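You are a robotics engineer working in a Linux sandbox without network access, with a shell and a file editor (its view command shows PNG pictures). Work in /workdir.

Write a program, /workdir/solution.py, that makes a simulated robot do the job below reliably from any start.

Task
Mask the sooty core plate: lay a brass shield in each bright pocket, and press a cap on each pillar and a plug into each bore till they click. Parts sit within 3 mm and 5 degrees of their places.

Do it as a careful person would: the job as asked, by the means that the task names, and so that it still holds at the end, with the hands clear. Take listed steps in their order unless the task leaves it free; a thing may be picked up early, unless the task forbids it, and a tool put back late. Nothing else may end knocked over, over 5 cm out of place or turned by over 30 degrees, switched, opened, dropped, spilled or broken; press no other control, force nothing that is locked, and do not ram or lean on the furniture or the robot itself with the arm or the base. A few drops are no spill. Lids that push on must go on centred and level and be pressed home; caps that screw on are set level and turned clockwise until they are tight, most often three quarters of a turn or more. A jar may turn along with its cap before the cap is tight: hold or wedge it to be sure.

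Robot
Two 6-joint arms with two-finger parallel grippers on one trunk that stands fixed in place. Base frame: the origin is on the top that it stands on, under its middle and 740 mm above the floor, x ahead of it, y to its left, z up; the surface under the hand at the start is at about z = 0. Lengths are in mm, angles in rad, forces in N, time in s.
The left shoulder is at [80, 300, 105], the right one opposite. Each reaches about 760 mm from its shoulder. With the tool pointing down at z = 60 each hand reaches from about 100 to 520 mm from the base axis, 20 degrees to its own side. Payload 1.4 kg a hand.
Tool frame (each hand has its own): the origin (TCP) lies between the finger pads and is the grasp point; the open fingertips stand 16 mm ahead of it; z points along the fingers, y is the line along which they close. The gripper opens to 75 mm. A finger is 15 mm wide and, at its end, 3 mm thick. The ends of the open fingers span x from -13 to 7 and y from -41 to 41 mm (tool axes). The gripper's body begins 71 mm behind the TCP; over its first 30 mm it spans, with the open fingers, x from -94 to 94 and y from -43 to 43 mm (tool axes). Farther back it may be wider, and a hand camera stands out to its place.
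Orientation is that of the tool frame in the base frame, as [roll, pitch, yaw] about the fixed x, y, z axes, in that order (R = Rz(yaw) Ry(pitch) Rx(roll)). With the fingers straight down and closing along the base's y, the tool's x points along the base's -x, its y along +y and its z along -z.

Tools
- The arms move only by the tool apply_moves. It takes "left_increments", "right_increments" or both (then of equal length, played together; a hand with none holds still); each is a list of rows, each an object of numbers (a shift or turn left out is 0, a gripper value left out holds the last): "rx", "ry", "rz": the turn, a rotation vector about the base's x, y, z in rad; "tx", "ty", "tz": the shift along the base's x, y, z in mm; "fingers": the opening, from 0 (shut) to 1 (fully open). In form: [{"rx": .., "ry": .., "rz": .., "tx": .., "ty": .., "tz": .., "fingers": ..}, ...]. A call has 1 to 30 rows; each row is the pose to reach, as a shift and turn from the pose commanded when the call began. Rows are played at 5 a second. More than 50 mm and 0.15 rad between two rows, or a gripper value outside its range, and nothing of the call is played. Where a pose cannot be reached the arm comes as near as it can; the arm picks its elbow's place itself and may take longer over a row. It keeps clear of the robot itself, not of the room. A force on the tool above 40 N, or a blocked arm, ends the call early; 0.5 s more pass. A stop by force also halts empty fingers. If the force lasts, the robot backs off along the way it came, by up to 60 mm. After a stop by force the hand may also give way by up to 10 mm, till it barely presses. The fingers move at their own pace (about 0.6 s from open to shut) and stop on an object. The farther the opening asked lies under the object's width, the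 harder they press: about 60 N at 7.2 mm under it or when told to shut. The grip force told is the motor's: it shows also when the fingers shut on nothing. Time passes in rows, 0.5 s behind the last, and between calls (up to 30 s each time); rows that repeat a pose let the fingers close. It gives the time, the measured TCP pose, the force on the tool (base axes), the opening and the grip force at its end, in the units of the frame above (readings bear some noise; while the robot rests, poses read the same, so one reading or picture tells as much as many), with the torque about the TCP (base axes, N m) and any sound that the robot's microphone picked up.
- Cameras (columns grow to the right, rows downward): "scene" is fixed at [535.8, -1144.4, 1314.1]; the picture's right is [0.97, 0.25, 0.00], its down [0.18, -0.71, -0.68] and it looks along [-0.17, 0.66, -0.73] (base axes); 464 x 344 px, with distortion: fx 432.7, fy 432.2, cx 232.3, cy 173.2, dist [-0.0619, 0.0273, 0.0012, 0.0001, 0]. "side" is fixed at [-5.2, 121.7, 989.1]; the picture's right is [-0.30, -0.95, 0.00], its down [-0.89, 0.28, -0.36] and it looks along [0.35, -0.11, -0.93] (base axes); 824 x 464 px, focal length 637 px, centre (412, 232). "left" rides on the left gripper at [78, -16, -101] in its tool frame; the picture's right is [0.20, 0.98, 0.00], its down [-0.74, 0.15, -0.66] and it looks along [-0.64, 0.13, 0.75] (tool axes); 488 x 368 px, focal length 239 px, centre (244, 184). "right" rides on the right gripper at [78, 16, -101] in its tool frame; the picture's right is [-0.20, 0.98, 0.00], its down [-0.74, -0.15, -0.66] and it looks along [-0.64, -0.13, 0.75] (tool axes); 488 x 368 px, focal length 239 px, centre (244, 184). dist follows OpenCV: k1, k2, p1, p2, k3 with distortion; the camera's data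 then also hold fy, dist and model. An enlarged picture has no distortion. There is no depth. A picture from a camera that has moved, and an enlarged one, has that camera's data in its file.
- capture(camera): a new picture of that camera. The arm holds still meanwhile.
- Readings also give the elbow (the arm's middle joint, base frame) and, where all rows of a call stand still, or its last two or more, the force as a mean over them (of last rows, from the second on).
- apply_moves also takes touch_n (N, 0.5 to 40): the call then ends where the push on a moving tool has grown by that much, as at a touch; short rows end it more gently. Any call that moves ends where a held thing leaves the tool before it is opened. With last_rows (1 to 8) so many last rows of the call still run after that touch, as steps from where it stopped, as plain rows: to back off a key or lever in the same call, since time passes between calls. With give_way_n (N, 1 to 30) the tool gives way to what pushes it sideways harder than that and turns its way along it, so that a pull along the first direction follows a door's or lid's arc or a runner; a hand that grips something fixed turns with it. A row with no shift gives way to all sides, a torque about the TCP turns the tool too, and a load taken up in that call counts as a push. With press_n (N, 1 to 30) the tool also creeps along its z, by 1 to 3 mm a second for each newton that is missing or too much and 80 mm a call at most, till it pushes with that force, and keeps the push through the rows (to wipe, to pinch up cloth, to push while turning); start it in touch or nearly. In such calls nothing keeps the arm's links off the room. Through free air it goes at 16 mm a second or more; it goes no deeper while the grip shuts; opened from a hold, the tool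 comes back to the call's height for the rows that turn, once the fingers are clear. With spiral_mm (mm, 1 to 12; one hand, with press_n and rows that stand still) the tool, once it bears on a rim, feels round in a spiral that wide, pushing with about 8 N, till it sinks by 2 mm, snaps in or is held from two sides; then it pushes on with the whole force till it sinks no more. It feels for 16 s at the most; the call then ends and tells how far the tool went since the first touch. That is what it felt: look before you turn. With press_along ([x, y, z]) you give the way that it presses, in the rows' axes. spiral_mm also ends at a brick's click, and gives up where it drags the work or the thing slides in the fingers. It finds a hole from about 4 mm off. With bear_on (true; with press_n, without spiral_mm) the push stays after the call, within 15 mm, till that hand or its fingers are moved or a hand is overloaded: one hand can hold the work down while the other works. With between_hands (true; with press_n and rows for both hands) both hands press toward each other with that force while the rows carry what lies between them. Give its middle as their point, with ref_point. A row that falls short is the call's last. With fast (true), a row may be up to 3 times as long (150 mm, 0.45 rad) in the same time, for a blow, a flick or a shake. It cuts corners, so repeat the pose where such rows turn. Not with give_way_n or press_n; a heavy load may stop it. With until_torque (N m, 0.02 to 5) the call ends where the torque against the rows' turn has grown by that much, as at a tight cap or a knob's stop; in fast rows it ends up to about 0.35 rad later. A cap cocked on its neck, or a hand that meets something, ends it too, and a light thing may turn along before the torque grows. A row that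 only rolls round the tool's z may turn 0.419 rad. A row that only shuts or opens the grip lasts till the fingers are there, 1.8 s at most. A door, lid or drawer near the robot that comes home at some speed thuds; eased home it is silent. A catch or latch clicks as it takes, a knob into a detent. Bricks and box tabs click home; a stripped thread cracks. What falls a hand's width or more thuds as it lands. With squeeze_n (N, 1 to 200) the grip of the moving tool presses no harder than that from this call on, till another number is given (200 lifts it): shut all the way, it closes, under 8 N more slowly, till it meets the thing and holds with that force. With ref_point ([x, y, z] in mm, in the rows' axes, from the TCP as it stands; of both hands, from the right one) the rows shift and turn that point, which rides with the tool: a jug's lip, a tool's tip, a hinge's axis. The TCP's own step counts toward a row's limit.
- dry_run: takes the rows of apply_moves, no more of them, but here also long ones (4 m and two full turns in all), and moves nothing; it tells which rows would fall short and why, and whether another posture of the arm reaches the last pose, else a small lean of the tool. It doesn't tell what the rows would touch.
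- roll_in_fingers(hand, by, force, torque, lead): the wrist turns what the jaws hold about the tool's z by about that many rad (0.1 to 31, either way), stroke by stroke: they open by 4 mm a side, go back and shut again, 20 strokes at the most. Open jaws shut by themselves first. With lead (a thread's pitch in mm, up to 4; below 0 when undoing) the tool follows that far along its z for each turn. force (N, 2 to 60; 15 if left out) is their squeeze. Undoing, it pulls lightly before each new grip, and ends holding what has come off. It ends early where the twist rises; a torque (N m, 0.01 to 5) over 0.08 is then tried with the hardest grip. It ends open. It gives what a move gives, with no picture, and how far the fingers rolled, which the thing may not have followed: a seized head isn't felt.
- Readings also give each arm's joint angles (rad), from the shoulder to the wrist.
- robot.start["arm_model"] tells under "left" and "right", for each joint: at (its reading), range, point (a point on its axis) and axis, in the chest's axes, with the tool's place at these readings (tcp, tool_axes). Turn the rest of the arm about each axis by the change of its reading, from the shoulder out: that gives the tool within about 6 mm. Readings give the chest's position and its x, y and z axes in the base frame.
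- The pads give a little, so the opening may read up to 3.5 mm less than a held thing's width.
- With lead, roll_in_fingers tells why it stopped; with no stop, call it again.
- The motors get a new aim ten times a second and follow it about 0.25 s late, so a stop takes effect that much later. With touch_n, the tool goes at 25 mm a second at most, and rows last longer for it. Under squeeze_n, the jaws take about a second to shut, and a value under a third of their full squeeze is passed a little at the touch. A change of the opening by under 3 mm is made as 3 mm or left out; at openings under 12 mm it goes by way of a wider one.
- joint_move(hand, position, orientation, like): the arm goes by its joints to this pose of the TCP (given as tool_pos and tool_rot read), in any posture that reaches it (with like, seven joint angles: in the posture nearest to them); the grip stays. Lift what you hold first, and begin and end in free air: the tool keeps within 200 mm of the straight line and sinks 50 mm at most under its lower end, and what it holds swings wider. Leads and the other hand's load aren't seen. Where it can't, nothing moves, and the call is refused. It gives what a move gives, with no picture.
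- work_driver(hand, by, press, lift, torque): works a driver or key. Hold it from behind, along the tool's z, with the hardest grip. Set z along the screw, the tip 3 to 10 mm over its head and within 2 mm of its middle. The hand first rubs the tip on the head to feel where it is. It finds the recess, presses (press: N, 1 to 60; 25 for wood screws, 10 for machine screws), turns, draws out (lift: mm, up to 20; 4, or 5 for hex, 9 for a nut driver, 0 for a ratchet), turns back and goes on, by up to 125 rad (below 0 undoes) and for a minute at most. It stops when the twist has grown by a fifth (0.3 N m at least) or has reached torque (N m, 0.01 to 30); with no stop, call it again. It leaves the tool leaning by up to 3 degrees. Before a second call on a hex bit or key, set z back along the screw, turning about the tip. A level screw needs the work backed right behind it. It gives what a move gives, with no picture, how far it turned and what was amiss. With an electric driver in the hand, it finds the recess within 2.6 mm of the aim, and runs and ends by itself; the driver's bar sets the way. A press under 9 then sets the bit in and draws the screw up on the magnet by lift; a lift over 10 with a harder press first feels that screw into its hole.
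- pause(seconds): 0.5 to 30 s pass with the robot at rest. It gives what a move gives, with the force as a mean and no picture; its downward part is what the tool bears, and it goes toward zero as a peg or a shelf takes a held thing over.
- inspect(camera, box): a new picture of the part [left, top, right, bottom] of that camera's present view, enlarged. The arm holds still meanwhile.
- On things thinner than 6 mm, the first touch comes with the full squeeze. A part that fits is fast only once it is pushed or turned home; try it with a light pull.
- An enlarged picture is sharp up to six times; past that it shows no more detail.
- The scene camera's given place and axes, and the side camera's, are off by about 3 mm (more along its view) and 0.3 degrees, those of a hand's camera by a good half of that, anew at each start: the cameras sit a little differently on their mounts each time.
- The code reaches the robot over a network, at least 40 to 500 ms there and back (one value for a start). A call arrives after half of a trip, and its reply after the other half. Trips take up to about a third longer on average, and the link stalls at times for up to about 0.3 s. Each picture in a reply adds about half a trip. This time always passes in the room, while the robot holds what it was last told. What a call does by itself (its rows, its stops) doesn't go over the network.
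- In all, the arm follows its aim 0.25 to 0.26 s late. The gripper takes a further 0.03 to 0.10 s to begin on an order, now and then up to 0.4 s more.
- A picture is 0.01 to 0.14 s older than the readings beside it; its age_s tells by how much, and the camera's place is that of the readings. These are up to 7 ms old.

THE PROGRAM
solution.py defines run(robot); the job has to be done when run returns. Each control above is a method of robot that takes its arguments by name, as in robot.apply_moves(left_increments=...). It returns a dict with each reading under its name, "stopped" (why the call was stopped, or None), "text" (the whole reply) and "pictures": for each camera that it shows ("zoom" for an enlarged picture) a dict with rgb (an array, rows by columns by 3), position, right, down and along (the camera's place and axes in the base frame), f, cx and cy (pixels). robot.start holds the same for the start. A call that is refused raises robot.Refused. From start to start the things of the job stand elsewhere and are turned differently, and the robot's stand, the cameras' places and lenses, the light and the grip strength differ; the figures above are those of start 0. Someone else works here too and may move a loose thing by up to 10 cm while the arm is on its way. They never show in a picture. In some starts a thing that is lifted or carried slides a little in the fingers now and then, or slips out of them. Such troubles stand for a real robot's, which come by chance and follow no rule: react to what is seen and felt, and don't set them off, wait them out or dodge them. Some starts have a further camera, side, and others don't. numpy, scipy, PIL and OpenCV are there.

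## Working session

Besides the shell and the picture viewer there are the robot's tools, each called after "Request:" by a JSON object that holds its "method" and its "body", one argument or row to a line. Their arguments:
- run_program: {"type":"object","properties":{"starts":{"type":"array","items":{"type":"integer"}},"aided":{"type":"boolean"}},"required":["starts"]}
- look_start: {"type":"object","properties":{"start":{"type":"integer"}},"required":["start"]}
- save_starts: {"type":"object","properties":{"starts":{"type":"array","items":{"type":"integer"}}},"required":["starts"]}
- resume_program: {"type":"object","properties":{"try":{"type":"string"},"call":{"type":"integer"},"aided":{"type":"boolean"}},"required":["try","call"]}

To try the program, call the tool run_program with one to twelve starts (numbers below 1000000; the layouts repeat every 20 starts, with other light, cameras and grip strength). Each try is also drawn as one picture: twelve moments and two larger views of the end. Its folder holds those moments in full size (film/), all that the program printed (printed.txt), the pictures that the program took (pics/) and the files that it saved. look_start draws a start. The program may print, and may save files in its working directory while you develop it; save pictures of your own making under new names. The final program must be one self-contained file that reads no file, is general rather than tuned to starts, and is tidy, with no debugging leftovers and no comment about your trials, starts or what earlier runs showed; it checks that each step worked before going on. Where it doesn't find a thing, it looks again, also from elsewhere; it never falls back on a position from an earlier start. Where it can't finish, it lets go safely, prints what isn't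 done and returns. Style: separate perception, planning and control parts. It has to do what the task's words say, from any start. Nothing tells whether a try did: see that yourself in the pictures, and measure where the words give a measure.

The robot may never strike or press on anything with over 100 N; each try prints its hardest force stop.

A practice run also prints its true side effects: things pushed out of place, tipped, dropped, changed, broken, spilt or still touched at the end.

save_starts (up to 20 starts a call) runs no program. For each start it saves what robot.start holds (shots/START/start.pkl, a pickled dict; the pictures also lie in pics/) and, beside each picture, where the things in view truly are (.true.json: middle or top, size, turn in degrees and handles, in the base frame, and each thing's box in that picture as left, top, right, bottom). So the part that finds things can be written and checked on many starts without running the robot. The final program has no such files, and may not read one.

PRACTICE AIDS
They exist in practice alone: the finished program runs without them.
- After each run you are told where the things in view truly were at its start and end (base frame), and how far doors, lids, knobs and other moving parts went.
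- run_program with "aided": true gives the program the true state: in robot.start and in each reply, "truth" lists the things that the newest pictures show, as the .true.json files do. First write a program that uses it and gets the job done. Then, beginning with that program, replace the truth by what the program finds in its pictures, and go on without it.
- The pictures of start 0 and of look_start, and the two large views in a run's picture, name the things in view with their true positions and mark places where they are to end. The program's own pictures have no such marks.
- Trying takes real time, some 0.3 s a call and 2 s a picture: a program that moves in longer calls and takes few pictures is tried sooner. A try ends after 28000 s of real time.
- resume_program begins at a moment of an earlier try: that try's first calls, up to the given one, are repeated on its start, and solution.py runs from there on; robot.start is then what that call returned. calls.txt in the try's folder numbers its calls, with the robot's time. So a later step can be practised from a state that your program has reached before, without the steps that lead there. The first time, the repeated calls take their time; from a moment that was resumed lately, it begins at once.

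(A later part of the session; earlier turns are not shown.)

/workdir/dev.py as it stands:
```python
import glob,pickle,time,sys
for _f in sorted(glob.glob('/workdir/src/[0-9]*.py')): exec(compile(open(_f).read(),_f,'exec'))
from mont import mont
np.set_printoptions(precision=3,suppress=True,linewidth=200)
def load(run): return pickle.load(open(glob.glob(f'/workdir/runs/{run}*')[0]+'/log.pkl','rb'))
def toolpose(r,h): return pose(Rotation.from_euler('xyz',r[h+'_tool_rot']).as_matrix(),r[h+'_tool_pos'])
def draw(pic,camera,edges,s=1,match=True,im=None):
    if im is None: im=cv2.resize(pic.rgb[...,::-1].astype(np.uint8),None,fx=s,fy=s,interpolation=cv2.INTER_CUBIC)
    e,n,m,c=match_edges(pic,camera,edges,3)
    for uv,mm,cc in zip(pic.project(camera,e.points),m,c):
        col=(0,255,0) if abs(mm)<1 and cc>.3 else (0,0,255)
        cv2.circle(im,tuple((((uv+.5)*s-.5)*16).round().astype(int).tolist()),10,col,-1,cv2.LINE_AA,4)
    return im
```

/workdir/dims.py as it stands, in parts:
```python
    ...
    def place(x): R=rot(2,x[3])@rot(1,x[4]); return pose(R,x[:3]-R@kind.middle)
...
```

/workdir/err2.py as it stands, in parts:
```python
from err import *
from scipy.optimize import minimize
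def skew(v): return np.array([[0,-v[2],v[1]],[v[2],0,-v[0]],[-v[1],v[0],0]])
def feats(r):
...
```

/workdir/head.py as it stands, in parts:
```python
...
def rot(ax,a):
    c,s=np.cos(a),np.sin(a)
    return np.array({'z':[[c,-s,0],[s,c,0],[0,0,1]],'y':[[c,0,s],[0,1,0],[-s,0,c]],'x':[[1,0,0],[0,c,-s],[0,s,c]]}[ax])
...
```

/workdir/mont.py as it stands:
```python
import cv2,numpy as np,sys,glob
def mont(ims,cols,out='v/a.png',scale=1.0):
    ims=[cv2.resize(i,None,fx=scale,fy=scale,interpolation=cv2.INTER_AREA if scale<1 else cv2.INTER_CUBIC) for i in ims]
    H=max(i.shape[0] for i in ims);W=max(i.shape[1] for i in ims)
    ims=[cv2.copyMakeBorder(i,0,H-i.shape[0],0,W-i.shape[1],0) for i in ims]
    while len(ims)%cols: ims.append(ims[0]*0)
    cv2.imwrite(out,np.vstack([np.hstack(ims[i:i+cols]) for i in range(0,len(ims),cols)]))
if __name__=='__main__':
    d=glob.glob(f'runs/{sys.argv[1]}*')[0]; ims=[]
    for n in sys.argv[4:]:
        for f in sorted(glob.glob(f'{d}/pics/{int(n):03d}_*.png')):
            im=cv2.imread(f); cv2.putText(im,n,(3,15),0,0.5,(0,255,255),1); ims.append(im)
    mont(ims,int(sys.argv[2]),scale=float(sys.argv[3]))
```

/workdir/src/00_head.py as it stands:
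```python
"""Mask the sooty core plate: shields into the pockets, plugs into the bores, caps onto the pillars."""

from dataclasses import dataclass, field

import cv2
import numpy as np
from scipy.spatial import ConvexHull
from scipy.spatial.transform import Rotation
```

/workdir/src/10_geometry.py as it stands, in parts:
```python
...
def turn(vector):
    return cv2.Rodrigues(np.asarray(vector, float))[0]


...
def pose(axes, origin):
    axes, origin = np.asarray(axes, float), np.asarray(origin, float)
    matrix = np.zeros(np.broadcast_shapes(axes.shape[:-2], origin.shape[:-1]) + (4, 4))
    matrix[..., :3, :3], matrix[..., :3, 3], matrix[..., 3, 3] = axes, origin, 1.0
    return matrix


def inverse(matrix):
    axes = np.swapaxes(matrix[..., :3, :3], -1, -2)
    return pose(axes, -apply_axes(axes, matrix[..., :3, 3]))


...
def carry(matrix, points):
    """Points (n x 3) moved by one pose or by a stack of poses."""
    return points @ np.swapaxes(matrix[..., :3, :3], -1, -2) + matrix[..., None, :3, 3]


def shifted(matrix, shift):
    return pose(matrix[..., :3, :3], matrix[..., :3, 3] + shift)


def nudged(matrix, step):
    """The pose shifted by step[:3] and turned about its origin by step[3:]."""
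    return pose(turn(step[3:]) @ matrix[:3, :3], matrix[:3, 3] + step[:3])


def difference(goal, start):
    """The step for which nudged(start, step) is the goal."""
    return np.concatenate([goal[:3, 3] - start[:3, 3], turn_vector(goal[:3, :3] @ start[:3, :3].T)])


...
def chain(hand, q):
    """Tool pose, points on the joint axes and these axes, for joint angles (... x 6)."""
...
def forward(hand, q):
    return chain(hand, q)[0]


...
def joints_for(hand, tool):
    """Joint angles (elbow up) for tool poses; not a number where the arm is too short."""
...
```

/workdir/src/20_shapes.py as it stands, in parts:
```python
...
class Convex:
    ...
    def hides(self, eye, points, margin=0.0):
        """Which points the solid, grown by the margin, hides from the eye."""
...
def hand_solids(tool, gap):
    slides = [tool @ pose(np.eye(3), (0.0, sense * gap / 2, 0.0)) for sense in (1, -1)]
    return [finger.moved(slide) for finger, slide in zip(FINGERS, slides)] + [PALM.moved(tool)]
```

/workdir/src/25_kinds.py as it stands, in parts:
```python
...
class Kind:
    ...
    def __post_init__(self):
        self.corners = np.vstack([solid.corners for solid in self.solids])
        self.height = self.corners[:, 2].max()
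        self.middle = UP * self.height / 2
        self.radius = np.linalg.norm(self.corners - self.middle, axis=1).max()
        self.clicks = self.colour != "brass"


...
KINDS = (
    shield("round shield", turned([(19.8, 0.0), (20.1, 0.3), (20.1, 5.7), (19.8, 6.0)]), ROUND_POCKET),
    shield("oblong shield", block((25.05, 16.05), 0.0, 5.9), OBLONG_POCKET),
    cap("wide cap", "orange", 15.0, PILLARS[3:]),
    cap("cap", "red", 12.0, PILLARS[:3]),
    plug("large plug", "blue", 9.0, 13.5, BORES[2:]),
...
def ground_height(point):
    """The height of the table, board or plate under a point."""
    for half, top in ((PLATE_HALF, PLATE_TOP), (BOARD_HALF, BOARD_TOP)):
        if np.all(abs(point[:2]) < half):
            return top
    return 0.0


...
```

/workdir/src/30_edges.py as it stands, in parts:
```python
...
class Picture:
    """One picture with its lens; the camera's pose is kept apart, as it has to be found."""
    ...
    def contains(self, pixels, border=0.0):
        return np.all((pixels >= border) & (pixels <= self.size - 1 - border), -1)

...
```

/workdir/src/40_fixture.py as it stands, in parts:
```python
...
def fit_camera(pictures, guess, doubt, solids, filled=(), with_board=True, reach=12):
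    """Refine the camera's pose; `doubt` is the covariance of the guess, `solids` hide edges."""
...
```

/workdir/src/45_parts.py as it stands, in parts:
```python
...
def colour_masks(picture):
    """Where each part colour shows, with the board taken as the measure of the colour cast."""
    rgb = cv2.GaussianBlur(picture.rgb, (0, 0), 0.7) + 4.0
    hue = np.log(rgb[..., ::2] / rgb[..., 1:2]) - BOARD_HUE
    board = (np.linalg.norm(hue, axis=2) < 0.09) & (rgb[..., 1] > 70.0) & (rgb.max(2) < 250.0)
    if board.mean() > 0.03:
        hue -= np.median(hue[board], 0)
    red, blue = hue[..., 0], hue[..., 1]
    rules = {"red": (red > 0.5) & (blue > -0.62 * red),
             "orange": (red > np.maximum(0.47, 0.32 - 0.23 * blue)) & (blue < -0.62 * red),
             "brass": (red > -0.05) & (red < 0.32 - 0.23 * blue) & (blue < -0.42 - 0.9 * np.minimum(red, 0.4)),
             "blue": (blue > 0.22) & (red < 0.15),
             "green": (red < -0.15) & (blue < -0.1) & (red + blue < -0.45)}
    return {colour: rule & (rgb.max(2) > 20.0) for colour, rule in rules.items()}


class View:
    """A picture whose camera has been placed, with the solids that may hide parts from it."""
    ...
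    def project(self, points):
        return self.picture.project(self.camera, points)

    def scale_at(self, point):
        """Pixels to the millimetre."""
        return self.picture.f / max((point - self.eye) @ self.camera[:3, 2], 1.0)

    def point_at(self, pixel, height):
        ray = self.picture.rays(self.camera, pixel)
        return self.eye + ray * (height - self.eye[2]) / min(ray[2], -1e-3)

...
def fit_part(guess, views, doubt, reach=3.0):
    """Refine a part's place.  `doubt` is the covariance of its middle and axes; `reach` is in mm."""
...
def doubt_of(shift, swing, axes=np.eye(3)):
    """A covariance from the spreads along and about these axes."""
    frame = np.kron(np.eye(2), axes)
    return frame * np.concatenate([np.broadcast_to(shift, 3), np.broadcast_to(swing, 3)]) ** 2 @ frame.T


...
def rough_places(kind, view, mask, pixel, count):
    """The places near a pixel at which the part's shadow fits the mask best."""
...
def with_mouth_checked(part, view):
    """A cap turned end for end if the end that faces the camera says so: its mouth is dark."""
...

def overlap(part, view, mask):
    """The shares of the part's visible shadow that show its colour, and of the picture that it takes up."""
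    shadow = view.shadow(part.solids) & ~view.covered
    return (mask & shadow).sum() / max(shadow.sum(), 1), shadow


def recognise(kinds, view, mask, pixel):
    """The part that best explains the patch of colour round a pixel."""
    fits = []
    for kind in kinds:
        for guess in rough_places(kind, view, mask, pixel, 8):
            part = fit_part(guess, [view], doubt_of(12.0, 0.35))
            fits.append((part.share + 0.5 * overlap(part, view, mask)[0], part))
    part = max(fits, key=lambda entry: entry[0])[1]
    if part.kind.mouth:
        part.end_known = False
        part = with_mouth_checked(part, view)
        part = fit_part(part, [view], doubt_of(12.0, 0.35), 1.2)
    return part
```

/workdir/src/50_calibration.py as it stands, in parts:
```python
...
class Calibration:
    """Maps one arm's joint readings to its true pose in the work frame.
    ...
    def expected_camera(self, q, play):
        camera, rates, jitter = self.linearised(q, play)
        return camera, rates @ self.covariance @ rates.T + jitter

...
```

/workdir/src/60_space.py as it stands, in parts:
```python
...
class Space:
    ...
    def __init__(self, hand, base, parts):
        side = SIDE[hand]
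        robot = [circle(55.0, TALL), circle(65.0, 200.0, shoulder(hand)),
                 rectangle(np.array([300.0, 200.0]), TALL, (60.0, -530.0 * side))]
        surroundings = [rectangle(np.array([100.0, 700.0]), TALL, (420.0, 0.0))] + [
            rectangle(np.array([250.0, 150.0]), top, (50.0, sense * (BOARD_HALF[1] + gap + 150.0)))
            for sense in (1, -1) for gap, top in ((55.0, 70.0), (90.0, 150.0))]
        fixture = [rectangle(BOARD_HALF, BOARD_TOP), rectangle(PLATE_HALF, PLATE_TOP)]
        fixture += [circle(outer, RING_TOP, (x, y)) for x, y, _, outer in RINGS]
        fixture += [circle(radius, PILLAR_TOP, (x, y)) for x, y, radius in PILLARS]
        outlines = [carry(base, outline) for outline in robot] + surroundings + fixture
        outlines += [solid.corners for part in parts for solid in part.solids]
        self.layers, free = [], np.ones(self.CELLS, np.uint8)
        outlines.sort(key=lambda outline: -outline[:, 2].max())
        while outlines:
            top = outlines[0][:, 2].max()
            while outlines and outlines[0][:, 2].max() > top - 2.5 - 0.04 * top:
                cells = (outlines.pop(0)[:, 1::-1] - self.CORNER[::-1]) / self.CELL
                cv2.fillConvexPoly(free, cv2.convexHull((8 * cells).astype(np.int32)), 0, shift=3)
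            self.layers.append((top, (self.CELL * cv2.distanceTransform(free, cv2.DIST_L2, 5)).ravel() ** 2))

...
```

```bash
cd /workdir; sed -i 's/^RESTING_JOINTS = .*/RESTING_JOINTS = np.array([-0.6, 0.0, 1.55, 1.2, np.pi \/ 2, 0.0])/; s/> top - 2.5 - 0.04 \* top:/> top - 1.2:/' src/60_space.py
cat > src/47_scene.py <<'E'
# ----------------------------------------------------------------------------
# Perception: what is known of the board and the parts on it
# ----------------------------------------------------------------------------


def rough_bases(view):
    """The two poses of the robot's base in the work frame that fit a view placed in the base frame."""
    cell, corner = 6.0, np.array([-300.0, -800.0])
    spots = np.stack(np.meshgrid(np.arange(230), np.arange(267), indexing="ij"), -1) * cell + corner
    spots = np.dstack([spots, np.full(spots.shape[:2], BOARD_TOP)])
    pixels = view.project(spots)
    seen = view.picture.contains(pixels) & ((spots - view.eye) @ view.camera[:3, 2] > 30.0)
    columns, rows = np.rint(pixels * seen[..., None]).astype(int).transpose(2, 0, 1)
    evidence = (np.where(view.masks["board"], 1.0, -1.0) * ~view.covered)[rows, columns] * seen
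    grid = np.stack(np.meshgrid(*2 * [np.arange(-64, 65) * cell], indexing="ij"), -1)
    best = (-np.inf, None)
    for yaw in np.radians(np.arange(-90, 90, 3)):
        local = abs(grid @ rot(2, yaw)[:2, :2])
        stencil = np.select([np.all(local < half, -1) for half in (PLATE_HALF, BOARD_HALF, BOARD_HALF + 40.0)],
                            [-1.5, 1.0, -0.7])
        scores = cv2.matchTemplate(evidence.astype(np.float32), stencil.astype(np.float32), cv2.TM_CCORR)
        _, score, _, (column, row) = cv2.minMaxLoc(scores)
        if score > best[0]:
            best = (score, pose(rot(2, yaw), np.append(corner + cell * np.array([row + 64, column + 64]), 0.0)))
    return [inverse(best[1] @ pose(rot(2, half_turn), np.zeros(3))) for half_turn in (0.0, np.pi)]


def seat_near(part):
    """The seat on or over which a part stands, or None."""
    for seat in part.kind.seats:
        offset = part.place[:3, 3] - seat
        aside = 6.0 if part.kind.clicks else 14.0
        if np.linalg.norm(offset[:2]) < aside and -6.0 < offset[2] < part.kind.entry + 4.0 and part.tilt < 0.4:
            return seat
    return None


def grounded(part, view):
    """The part slid along the line of sight, where a little sliding makes it touch the ground."""
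    corners = carry(part.place, part.kind.corners)
    gap = min(corner[2] - ground_height(corner) for corner in corners[::2])
    sight = part.middle - view.eye
    if abs(gap) > 5.0 or seat_near(part) is not None:
        return part
    return replace(part, place=shifted(part.place, -gap * sight / min(sight[2], -0.5 * np.linalg.norm(sight))))


def colour_patches(view, colour, known):
    """Middles of the patches of a part's size and colour that no known solid explains."""
    scale = view.scale_at(known[0].corners[0]) if known else 1.0
    fresh = view.masks[colour] & ~view.shadow(known, 1.5 + 2.0 * min(scale, 2.0))
    fresh = cv2.morphologyEx(fresh.astype(np.uint8), cv2.MORPH_CLOSE, np.ones((3, 3)))
    _, _, stats, middles = cv2.connectedComponentsWithStats(fresh)
    patches = []
    for area, pixel in zip(stats[1:, 4], middles[1:]):
        spot = view.point_at(pixel, BOARD_TOP + 13.0)
        size = area / view.scale_at(spot) ** 2
        if area > 25 and 90.0 < size < 4500.0 and np.all(abs(spot[:2]) < BOARD_HALF + (220.0, 130.0)):
            patches.append((size, pixel))
    return [pixel for _, pixel in sorted(patches, key=lambda patch: -patch[0])]


class Scene:
    """The parts whose places are known."""

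    def __init__(self):
        self.parts = []

    def of_kind(self, kind):
        return [part for part in self.parts if part.kind is kind]

    def others(self, part):
        return [other for other in self.parts if other is not part]

    def solids(self, apart_from=None):
        return [solid for part in self.others(apart_from) for solid in part.solids]

    def filled(self):
        seats = [seat_near(part) for part in self.parts]
        return [tuple(seat[:2]) for seat in seats if seat is not None]

    def missing(self):
        return [kind for kind in KINDS if len(self.of_kind(kind)) < len(kind.seats)]

    def forget(self, part):
        self.parts = self.others(part)

    def note(self, part):
        """Keep a part, in the place of any that it shows to be gone."""
        self.parts = [other for other in self.parts if np.linalg.norm(other.middle - part.middle) > 15.0]
        alike = self.of_kind(part.kind)
        if len(alike) >= len(part.kind.seats):
            self.forget(max(alike, key=lambda other: seat_near(other) is None))
        self.parts.append(part)

    def screens_before(self, part, eye):
        """The solids that may stand between the eye and a part."""
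        distance = np.linalg.norm(part.middle - eye)
        near = [other for other in self.others(part) if np.linalg.norm(other.middle - eye) < distance + 10.0
                and 15.0 < np.linalg.norm(other.middle - part.middle) < 130.0]
        fixed = [solid for solid in PILLAR_SOLIDS
                 if np.linalg.norm(solid.corners.mean(0)[:2] - part.middle[:2]) > 8.0] + [PLATE]
        return [solid for other in near for solid in other.solids] + fixed

    def drop_vanished(self, view):
        """Forget the parts that should show in this view and do not."""
        for part in list(self.parts):
            if not view.picture.contains(view.project(part.middle), 10.0):
                continue
            points = carry(part.place, 0.6 * (part.kind.solids[-1].corners - part.kind.grip) + part.kind.grip)
            for screen in self.screens_before(part, view.eye):
                points = points[~screen.hides(view.eye, points, 1.0)] if len(points) else points
            pixels = view.project(points)
            columns, rows = np.rint(pixels[view.picture.contains(pixels, 1.0)]).astype(int).T
            shown = ~view.covered[rows, columns]
            if shown.sum() > 0.6 * len(part.kind.solids[-1].corners):
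                colours = [part.kind.colour] + ["glare"] * (part.kind.colour == "brass")
                if sum(view.masks[colour][rows, columns] for colour in colours)[shown].mean() < 0.3:
                    self.forget(part)
E
cat > src/70_arm.py <<'E'
# ----------------------------------------------------------------------------
# Control: one arm with its gripper and its camera
# ----------------------------------------------------------------------------

FULL_GAP = 75.0


class Link:
    """The robot's controls, with the newest readings."""

    def __init__(self, robot):
        self.robot, self.readings = robot, robot.start

    def call(self, control, **arguments):
        reply = getattr(self.robot, control)(**arguments)
        if "left_tool_pos" in reply:
            self.readings = reply
        return reply


class Arm:
    """Moves an arm by its joints' readings and allows for their friction."""

    # How far each joint's aim has to lead before it moves, and its play on reversing (rad).
    FRICTION = np.array([4.5, 9.0, 7.0, 9.0, 8.0, 6.0]) * 1e-3
    BACKLASH = 4.6e-3

    def __init__(self, link, hand):
        self.link, self.hand = link, hand
        self.drag, self.play = np.zeros(6), np.zeros(6)
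        camera = Picture(link.readings["pictures"][hand]).told_pose
        self.calibration = Calibration(hand, inverse(self.read_pose) @ camera, np.eye(4))
        self.correction = np.eye(4)
        self.load = None

    def read(self, name):
        return self.link.readings[f"{self.hand}_{name}"]

    @property
    def read_pose(self):
        return pose(Rotation.from_euler("xyz", self.read("tool_rot")).as_matrix(), self.read("tool_pos"))

    @property
    def q(self):
        q = joints_for(self.hand, self.read_pose)
        return np.delete(self.read("joint angles"), 2) if np.isnan(q).any() else q

    @property
    def gap(self):
        return self.read("finger_gap")

    @property
    def tool(self):
        """Where the tool truly is, in the work frame."""
        return self.correction @ self.calibration.tool(self.q, self.play)

    def readings_for(self, tool):
        goal = inverse(self.correction) @ tool
        ahead = self.calibration.readings_for(goal, self.play) - self.q
        return self.calibration.readings_for(goal, np.clip(self.play + 2 * ahead / self.BACKLASH, -1.0, 1.0))

    def send(self, start, aims, gap, options):
        """Play joint aims as rows, counted from the aim `start`."""
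        poses, reply = forward(self.hand, np.vstack([start, aims])), None
        for first in range(0, len(aims), 30):
            rows = [dict(zip(("tx", "ty", "tz", "rx", "ry", "rz"), map(float, difference(aim, poses[first]))))
                    for aim in poses[first + 1:first + 31]]
            if gap is not None:
                rows = [dict(row, fingers=float(np.clip(gap / FULL_GAP, 0.0, 1.0))) for row in rows]
            reply = self.link.call("apply_moves", **{f"{self.hand}_increments": rows}, **options)
            if reply["stopped"]:
                break
        return reply

    def spaced(self, start, end, pace):
        """Joint angles from start (left out) to end, close enough together for rows."""
        count = 1
        while True:
            steps = np.linspace(start, end, count + 1)
            poses = forward(self.hand, steps)
            sizes = np.array([difference(b, a) for a, b in zip(poses, poses[1:])]).reshape(-1, 2, 3)
            excess = (np.linalg.norm(sizes, axis=2) / (38.0 * pace, 0.11 * pace)).max()
            if not excess > 1.0:
                return steps[1:]
            count = int(np.ceil(count * excess))

    def follow(self, corners, gap=None, pace=1.0, hold=0, **options):
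        """Move through these joint readings."""
        before = last = self.q
        start, drag, aims = before + self.FRICTION * self.drag, self.drag, []
        planned = np.zeros(6)
        for corner in corners:
            moving = abs(corner - last) > 4e-4
            drag = np.where(moving, np.sign(corner - last), drag)
            planned = np.where(moving, corner - last + planned * (planned * (corner - last) > 0), planned)
            if moving.any() or not aims:
                aims += list(self.spaced(last, corner, pace) + self.FRICTION * drag)
            last = corner
        reply = self.send(start, np.array(aims + aims[-1:] * hold), gap, options)
        moved = self.q - before
        short = abs(planned - (last - before)) < 1e-3
        self.play = np.clip(self.play + 2 * np.where(short, moved, planned) / self.BACKLASH, -1.0, 1.0)
        stuck = short & (abs(moved) < 2e-3) & (not reply["stopped"])
        self.drag = np.where(stuck, np.clip(self.drag + (aims[-1] - start - moved) / self.FRICTION, -1.0, 1.0) , drag)
        return reply

    def glide(self, goal, gap=None, pace=0.4, **options):
        """Move the tool along a straight line."""
        start = self.tool
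        step = difference(goal, start)
        count = int(np.linalg.norm(step[:3]) / 15.0 + np.linalg.norm(step[3:]) / 0.1) + 1
        corners = np.array([self.readings_for(nudged(start, step * (i + 1) / count)) for i in range(count)])
        corners = corners[~np.isnan(corners).any(1)]
        corners = np.clip(corners, JOINT_LOW + 0.01, JOINT_HIGH - 0.01) if len(corners) else [self.q]
        return self.follow(corners, gap, pace, **options)

    def home_in(self, goal, point, tolerance, tries=8):
        """Bring a point of the hand (tool frame) to where the goal pose puts it; tolerance is per axis."""
        wanted = carry(goal, point[None])[0]
        for attempt in range(tries + 1):
            tool = self.tool
            miss = wanted - carry(tool, point[None])[0]
            swing = difference(goal, tool)[3:]
            if np.linalg.norm(miss / tolerance) < 1.0 and (attempt or np.linalg.norm(swing) < 0.02):
                return True
            if attempt == tries:
                return False
            self.follow([self.q + self.small_step(tool @ pose(np.eye(3), point), miss, swing, tolerance)])

    def small_step(self, at, miss, swing, tolerance):
        """Joint changes that mend a small miss, with as few reversals as will do."""
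        _, points, axes = chain(self.hand, self.q)
        base = self.calibration.base
        points, axes = carry(base, points), axes @ base[:3, :3].T
        weights = np.concatenate([1.0 / np.broadcast_to(tolerance, 3), np.full(3, 1 / 0.025)])
        rates = np.concatenate([np.cross(axes, at[:3, 3] - points), axes], 1).T * weights[:, None]
        wanted, best = np.concatenate([miss, swing]) * weights, (np.inf, None)
        for used in np.ndindex(*6 * [2]):
            chosen = rates * used
            step = np.linalg.solve(chosen.T @ chosen + np.eye(6) / 0.04**2, chosen.T @ wanted)
            scatter = np.array(used) * (1.2e-3 + 0.8e-3 * abs(np.sign(step) - self.drag))
            cost = np.sum((wanted - rates @ step) ** 2) + np.sum((rates * scatter) ** 2) * 0.3 + np.sum((step / 0.04) ** 2)
            if cost < best[0] and any(used):
                best = (cost, step)
        return best[1]

    def set_fingers(self, gap, **options):
        return self.send(self.q, np.array([self.q] * 2), gap, options)

    def capture(self):
        return Picture(self.link.call("capture", camera=self.hand)["pictures"][self.hand])

    def enlarge(self, wide, pixel, half):
        """An enlarged picture round a pixel; `half` is half its height in the wide picture's pixels."""
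        half = np.clip(half, wide.size[1] / 12, wide.size[1] / 2.2) * wide.size / wide.size[1]
        middle = np.clip(pixel + 0.5, half, wide.size - half)
        box = [float(value) for value in (*(middle - half), *(middle + half))]
        return Picture(self.link.call("inspect", camera=self.hand, box=box)["pictures"]["zoom"])
E
python - <<'E'
s=open('/workdir/src/00_head.py').read()
s=s.replace('from dataclasses import dataclass, field','from dataclasses import dataclass, replace\nfrom itertools import permutations')
open('/workdir/src/00_head.py','w').write(s)
s=open('/workdir/src/25_kinds.py').read()
s=s.replace("        self.middle = UP * self.height / 2\n","        self.middle, self.grip = UP * self.height / 2, UP * self.grip_height\n")
open('/workdir/src/25_kinds.py','w').write(s)
s=open('/workdir/src/45_parts.py').read()
s=s.replace('''             "blue": (blue > 0.22)''','''             "board": (np.hypot(red, blue) < 0.1) & (rgb[..., 1] > 45.0),
             "glare": rgb[..., :2].min(2) > 240.0,
             "blue": (blue > 0.22)''')
a=s.index('def overlap(')
s=s[:a]+'''def overlap(part, view, mask):
    """How well the part's shadow and the patch of colour under it agree, from 0 to 1."""
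    shadow = view.shadow(part.solids)
    around = view.shadow(part.solids, 4.0 * view.scale_at(part.middle))
    return (mask & shadow).sum() / max(((mask & around) | (shadow & ~view.covered)).sum(), 1)


def recognise(kinds, view, mask, pixel):
    """The part that best explains the patch of colour round a pixel."""
    fits = []
    for kind in kinds:
        for guess in rough_places(kind, view, mask, pixel, 8):
            part = fit_part(guess, [view], doubt_of(12.0, 0.35))
            sunk = abs(carry(part.place, kind.corners)[:, 2].min() - ground_height(part.middle))
            fits.append((part.share + 2.0 * overlap(part, view, mask) - 0.02 * max(sunk - 14.0, 0.0)
                         + 0.1 * (part.tilt < 0.2), part))
    part = max(fits, key=lambda entry: entry[0])[1]
    if part.kind.mouth:
        part = with_mouth_checked(replace(part, end_known=False), view)
        part = fit_part(part, [view], doubt_of(12.0, 0.35), 1.2)
    return part
'''
open('/workdir/src/45_parts.py','w').write(s)
E
python part_test.py | head -4
cat > loc_test.py <<'E'
from dev import *
for run in ['004_start0','004_start5','004_start18']:
    L=load(run); c=np.array([t for t in L[0][2]['truth'] if 'plate' in t['name']][0]['centre'])
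    for i,(n,k,r) in enumerate(L):
        if n!='capture' or i%4: continue
        h=k['camera']; wide=Picture(r['pictures'][h]); zoom=Picture(L[i+1][2]['pictures']['zoom']); tool=toolpose(L[i-1][2],h); q=joints_for(h,tool); gap=L[i-1][2][h+'_finger_gap']
        seat=inverse(tool)@wide.told_pose; t=time.time()
        B=rough_bases(View(wide,wide.told_pose,hand_solids(tool,gap))); o=[]
        for b in B:
            C=Calibration(h,seat,b); g,d=C.expected_camera(q,q*0)
            f=fit_camera([wide,zoom],g,d*2,lambda cam:hand_solids(cam@inverse(seat),gap),reach=36); o.append((round(f.matched),round(f.share,2)))
        print(run,h,(inverse(B[0])[:3,3]-c)[:2],round(np.degrees(np.arctan2(B[0][0,1],B[0][0,0]))),np.array(o).ravel(),round(time.time()-t,2))
E
python loc_test.py
```

```text
1 0.95 oblong shield err [ 1.  -0.5 -0.9] tilt 0.9 head -83.7 122.0 0 share 0.84 True 0.30s
2 0.78 oblong shield err [ 0.5 -0.5 -0. ] tilt 0.3 head 66.1 122.0 0 share 0.79 True 0.31s
3 0.74 round shield err [0.5 0.  0.2] tilt 0.1 head -140.9 -65.0 0 share 0.57 True 0.30s
4 0.77 round shield err [0.6 0.4 0.1] tilt 0.7 head -134.9 -65.0 0 share 0.64 True 0.30s
004_start0 left [  6. -12.] 0 [531.     0.81 347.     0.54] 0.52
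004_start0 left [  6. -24.] 0 [201.     0.34 194.     0.34] 0.45
004_start0 left [12. 12.] 0 [771.     0.82 604.     0.61] 0.46
004_start0 left [ 0. 18.] 0 [343.     0.81 261.     0.6 ] 0.38
004_start0 right [ 6. 24.] 6 [647.     0.82 519.     0.67] 0.38
004_start0 right [18. 54.] 3 [110.     0.12  96.     0.13] 0.41
004_start0 right [12.  0.] 6 [653.     0.85 120.     0.17] 0.42
004_start0 right [12. -6.] 3 [640.     0.77 128.     0.15] 0.54
004_start5 left [  2. -20.] 0 [211.     0.31 195.     0.29] 0.44
004_start5 left [14. 10.] -3 [742.     0.81 566.     0.6 ] 0.49
004_start5 left [ 8. 28.] 0 [145.     0.18 131.     0.16] 0.48
004_start5 left [-4. 16.] 0 [384.     0.86 349.     0.75] 0.53
004_start5 right [-4.  4.] -6 [477.     0.86 404.     0.71] 0.37
004_start5 right [ 2. 16.] -3 [144.     0.18 179.     0.22] 0.43
004_start5 right [ 8. 28.] -9 [192.     0.24 105.     0.12] 0.41
004_start5 right [-4.  4.] -3 [397.     0.82 332.     0.66] 0.33
004_start18 left [ -4. -26.] 3 [ 82.     0.12 154.     0.21] 0.35
004_start18 left [-10. -68.] 0 [206.     0.25 244.     0.31] 0.35
004_start18 left [ -4. -62.] 0 [239.     0.29 265.     0.32] 0.4
004_start18 left [  8. -44.] 6 [206.     0.23 180.     0.2 ] 0.37
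004_start18 right [2. 4.] 0 [601.     0.69 451.     0.53] 0.38
004_start18 right [ 8. -2.] 0 [598.     0.72 418.     0.48] 0.36
004_start18 right [ 2. -2.] 0 [635.     0.62 455.     0.44] 0.37
004_start18 right [-4. -8.] 0 [414.     0.73 299.     0.5 ] 0.34
```

```bash
cd /workdir; cat > loc_test2.py <<'E'
from dev import *
import json
for s in range(20):
    st=pickle.load(open(f'shots/{s}/start.pkl','rb')); T=json.load(open(f'shots/{s}/pics/000_side.true.json'))['things']; c=np.array([t for t in T if 'plate' in t['name']][0]['centre'])
    o=''
    for cam in ('scene','side'):
        p=Picture(st['pictures'][cam]); v=View(p,p.told_pose,[]); B=rough_bases(v)
        o+=f" {cam} {(inverse(B[0])[:3,3]-c)[:2]} {round(np.degrees(np.arctan2(B[0][0,1],B[0][0,0])))} {v.masks['board'].sum()}"
    print(s,o)
E
python loc_test2.py; python - <<'E'
import os,cv2; os.chdir('/workdir')
from mont import mont
mont([cv2.imread(f'shots/{s}/pics/000_scene.png') for s in range(20)],5,scale=.7)
E
```

```text
0  scene [ 6. -6.] 0 6210 side [ 0. -6.] 0 44236
1  scene [-6.  6.] 0 15997 side [-6.  6.] 0 34613
2  scene [-6. -6.] 0 10014 side [6. 0.] 0 41170
3  scene [6. 6.] 0 12121 side [0. 0.] 0 43863
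4  scene [-2. -6.] 0 5562 side [4. 0.] 0 47947
5  scene [368. 334.] 51 345 side [2. 4.] 0 41782
6  scene [ 8. -8.] 0 6802 side [ 2. -2.] 0 49345
7  scene [ 0. -4.] 0 11919 side [-6.  2.] 0 39847
8  scene [ 6. -6.] 0 12072 side [0. 0.] 0 35849
9  scene [ 6. 10.] 0 4891 side [-6. -2.] 0 53733
10  scene [-6. 12.] 0 10314 side [-6.  0.] 0 43718
11  scene [ 2. -6.] 0 11805 side [2. 0.] 0 40998
12  scene [2. 2.] 0 18734 side [2. 2.] 0 45597
13  scene [0. 8.] 0 9742 side [ 0. -4.] 0 41749
14  scene [-6.  0.] 0 50718 side [0. 0.] 0 41456
15  scene [0. 6.] 0 9024 side [0. 6.] 0 47267
16  scene [270. -22.] 84 98610 side [ 0. -4.] 0 40231
17  scene [188.   6.] 54 69241 side [2. 0.] 0 67292
18  scene [  2. -14.] 0 17456 side [ 8. -2.] 0 31934
19  scene [0. 0.] 0 68952 side [0. 6.] 0 50674
```

View /workdir/v/a.png

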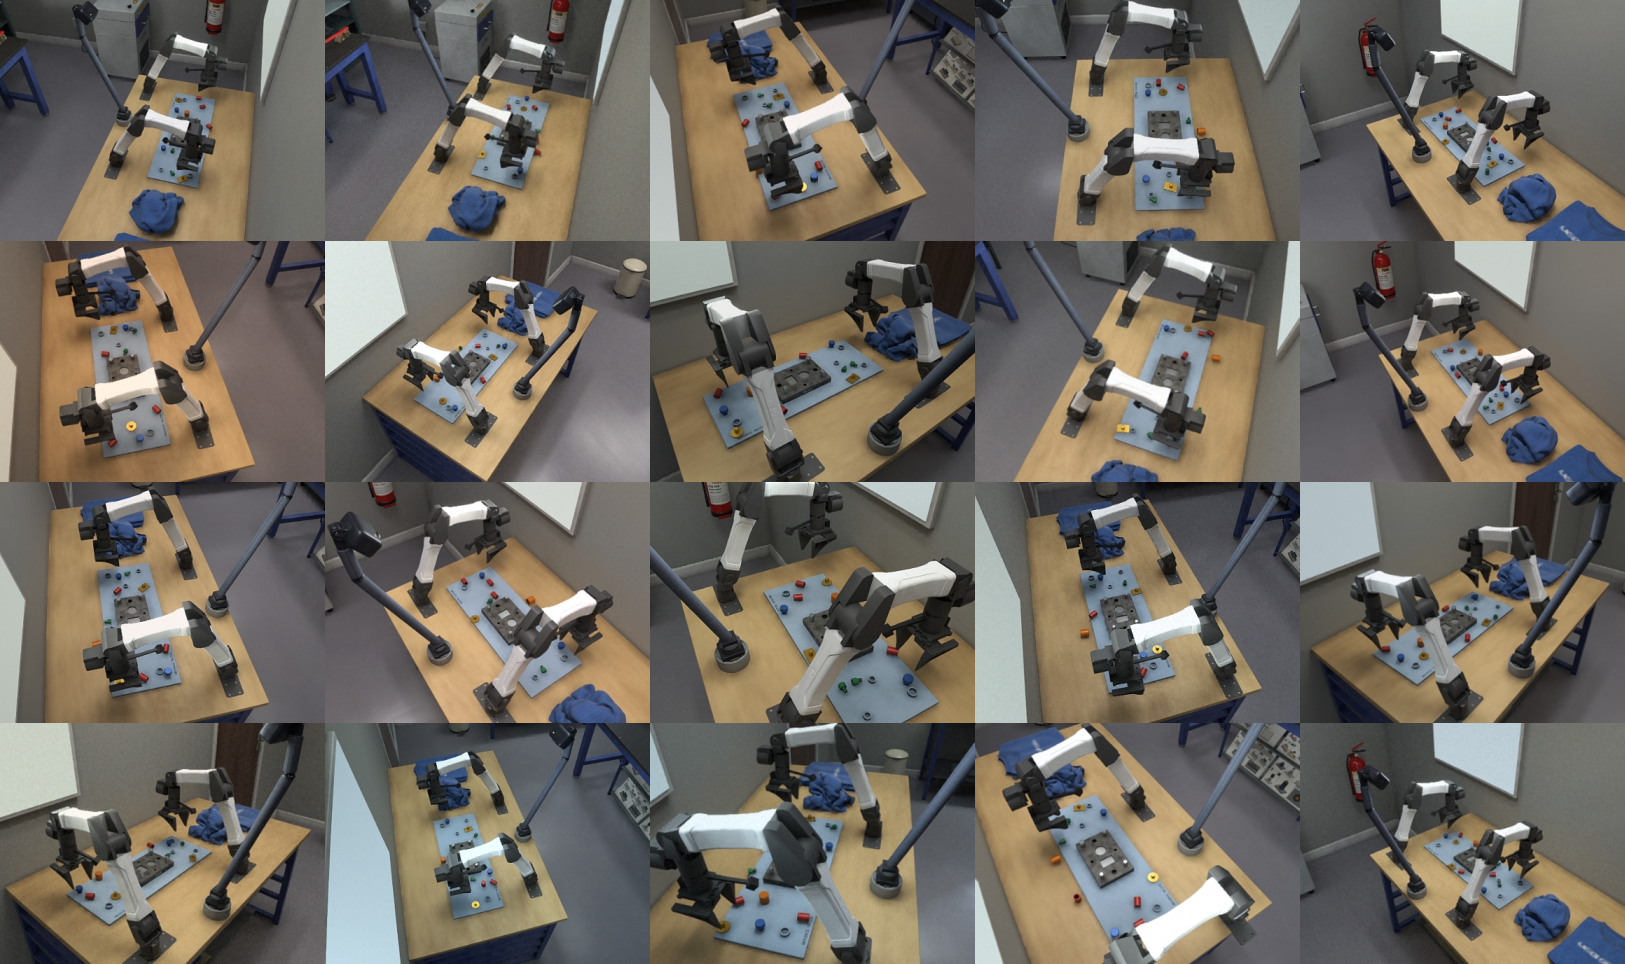

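```bash
cd /workdir; python - <<'E'
s=open('/workdir/src/47_scene.py').read()
a=s.index('def rough_bases'); b=s.index('def seat_near')
s=s[:a]+'''def rough_board(view):
    """The pose of the board in the frame in which the view is placed, up to a half turn."""
    cell, corner = 6.0, np.array([-300.0, -800.0])
    spots = np.stack(np.meshgrid(np.arange(230), np.arange(267), indexing="ij"), -1) * cell + corner
    spots = np.dstack([spots, np.full(spots.shape[:2], BOARD_TOP)])
    pixels = view.project(spots)
    seen = view.picture.contains(pixels) & ((spots - view.eye) @ view.camera[:3, 2] > 30.0)
    columns, rows = np.rint(pixels * seen[..., None]).astype(int).transpose(2, 0, 1)
    evidence = (np.where(view.masks["board"], 1.0, -1.0) * ~view.covered)[rows, columns] * seen
    grid = np.stack(np.meshgrid(*2 * [np.arange(-64, 65) * cell], indexing="ij"), -1)
    best = (-np.inf, None)
    for yaw in np.radians(np.arange(-90, 90, 3)):
        local = abs(grid @ rot(2, yaw)[:2, :2])
        stencil = np.select([np.all(local < half, -1) for half in (PLATE_HALF, BOARD_HALF, BOARD_HALF + 40.0)],
                            [-1.5, 1.0, -0.7])
        scores = cv2.matchTemplate(evidence.astype(np.float32), stencil.astype(np.float32), cv2.TM_CCORR)
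        _, score, _, (column, row) = cv2.minMaxLoc(scores)
        if score > best[0]:
            best = (score, pose(rot(2, yaw), np.append(corner + cell * np.array([row + 64, column + 64]), 0.0)))
    return best[1]


def rough_camera(view):
    """The camera's pose in the work frame, up to a half turn, from the board's colour alone."""
    start = inverse(rough_board(view)) @ view.camera
    spots = np.stack(np.meshgrid(*(np.arange(1, size, 3) for size in view.picture.size.astype(int))), -1).reshape(-1, 2)
    spots = spots[~view.covered[spots[:, 1], spots[:, 0]]]
    evidence = np.where(view.masks["board"][spots[:, 1], spots[:, 0]], 1.0, -1.0)

    def placed(step):
        swung = pose(turn(0.06 * step[3:]), np.zeros(3)) @ start
        height = start[2, 3] + 8.0 * step[2]
        return pose(swung[:3, :3], swung[:3, 3] * height / swung[2, 3] + np.append(20.0 * step[:2], 0.0))

    def within(camera, rays, half, height):
        hits = camera[:2, 3] + rays[:, :2] * ((height - camera[2, 3]) / np.minimum(rays[:, 2:], -1e-3))
        return np.clip(0.5 + (half - abs(hits)).min(1) / 10.0, 0.0, 1.0)

    def misfit(step):
        camera = placed(step)
        rays = view.picture.rays(camera, spots)
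        plate = np.maximum(*(within(camera, rays, PLATE_HALF, height) for height in (BOARD_TOP, PLATE_TOP)))
        return 15.0 * step @ step - evidence @ (within(camera, rays, BOARD_HALF, BOARD_TOP) * (1.0 - plate))

    return placed(minimize(misfit, np.zeros(6), method="BFGS", options={"eps": 0.02, "maxiter": 40}).x)


def first_camera_fit(pictures, told_tool, gap):
    """Find the fixture in a hand's pictures with nothing known.  Gives the fit and how sure its half turn is."""
    told = pictures[0].told_pose
    rough = rough_camera(View(pictures[0], told, hand_solids(told_tool, gap)))
    fits = [fit_camera(pictures, pose(rot(2, half_turn), np.zeros(3)) @ rough, doubt_of(15.0, 0.05),
                       lambda camera: hand_solids(camera @ inverse(told) @ told_tool, gap), reach=12)
            for half_turn in (0.0, np.pi)]
    fits.sort(key=lambda fit: -fit.matched)
    return fits[0], fits[0].matched - fits[1].matched


'''+s[b:]
open('/workdir/src/47_scene.py','w').write(s)
s=open('/workdir/src/00_head.py').read()
s=s.replace('from scipy.spatial import ConvexHull','from scipy.optimize import minimize\nfrom scipy.spatial import ConvexHull')
open('/workdir/src/00_head.py','w').write(s)
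E
cat > loc_test.py <<'E'
from dev import *
for run in ['004_start0','004_start5','004_start18']:
    L=load(run); c=np.array([t for t in L[0][2]['truth'] if 'plate' in t['name']][0]['centre'])
    for i,(n,k,r) in enumerate(L):
        if n!='capture' or i%2: continue
        h=k['camera']; wide=Picture(r['pictures'][h]); zoom=Picture(L[i+1][2]['pictures']['zoom']); tool=toolpose(L[i-1][2],h); gap=L[i-1][2][h+'_finger_gap']
        t=time.time(); f,sure=first_camera_fit([wide,zoom],tool,gap)
        print(run[4:],h[0],(f.camera[:3,3]+[c[0],c[1],0]-wide.told_pose[:3,3]).round(),round(f.matched),round(f.share,2),round(sure),round(time.time()-t,1),end=' | ' if i%4 else '\n')
E
python loc_test.py
```

```text
start0 l [-1.  0. -7.] 440 0.71 133 1.4 | start0 l [-1.  0. -6.] 531 0.81 184 1.4
start0 l [  52. -194.   -6.] 193 0.32 22 1.4
start0 l [-1.  2. -4.] 348 0.43 70 1.4 | start0 l [-2.  2. -2.] 772 0.82 167 1.2
start0 l [-4. -0. -0.] 607 0.82 202 1.2 | start0 l [-1.  3.  3.] 343 0.81 81 1.3
start0 l [-3.  0.  2.] 378 0.87 42 1.3 | start0 r [ -9. -15.  -3.] 647 0.82 128 1.5
start0 r [-10. -10.  -2.] 414 0.7 72 1.5 | start0 r [-12. -46.   1.] 242 0.28 43 1.5
start0 r [-0.  1.  4.] 419 0.52 92 1.7 | start0 r [3. 3. 3.] 653 0.85 198 2.0
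start0 r [1. 0. 2.] 696 0.79 168 1.3 | start0 r [8. 0. 0.] 640 0.77 260 1.3
start0 r [17. -6. -0.] 456 0.91 52 1.1 | start5 l [-7.  2. -6.] 497 0.86 131 1.3 | start5 l [-7. -1. -4.] 495 0.78 148 1.4
start5 l [-5. -2. -4.] 552 0.77 176 1.2 | start5 l [-4. -3. -3.] 742 0.81 176 1.4
start5 l [-4. -3. -2.] 784 0.83 565 1.3 | start5 l [-1. -2. -0.] 443 0.57 131 1.4
start5 l [0. 1. 2.] 385 0.8 62 1.3 | start5 l [-1.  2.  2.] 384 0.86 35 1.5
start5 r [ 3. 10.  2.] 562 0.72 152 1.4 | start5 r [-0. 13. -1.] 477 0.86 73 1.2
start5 r [5. 8. 1.] 573 0.72 145 1.3 | start5 r [ 3. -3. -4.] 570 0.76 193 1.4
start5 r [ 2. -4. -4.] 533 0.68 177 1.4 | start5 r [ 1. -5. -3.] 620 0.73 388 1.2
start5 r [-11.   1.  -4.] 481 0.91 54 1.2 | start5 r [-12.   3.  -5.] 397 0.82 65 1.3
start18 l [ 6. -8. -4.] 350 0.65 81 1.1 | start18 l [ 6. -9. -2.] 546 0.78 132 1.6
start18 l [   0. -290.   -8.] 121 0.16 2 1.2
start18 l [ 6.  2. -3.] 391 0.41 72 1.5 | start18 l [ 7.  4. -3.] 516 0.71 163 1.3
start18 l [ 7.  3. -3.] 686 0.72 152 1.4 | start18 l [ 1.  4. -5.] 669 0.74 182 1.5
start18 l [ 1.  6. -9.] 530 0.71 171 1.2 | start18 r [-2.  1.  2.] 569 0.78 121 1.3 | start18 r [-1.  1.  0.] 601 0.69 150 1.5
start18 r [-9.  4. -3.] 145 0.2 19 1.4 | start18 r [-2.  2. -0.] 598 0.72 186 1.6
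start18 r [-1.  1. -0.] 411 0.76 72 1.5 | start18 r [-2.  2. -0.] 635 0.62 180 1.3
start18 r [-1.  1. -1.] 620 0.69 145 1.6 | start18 r [-2.  1.  0.] 414 0.73 114 1.1
```

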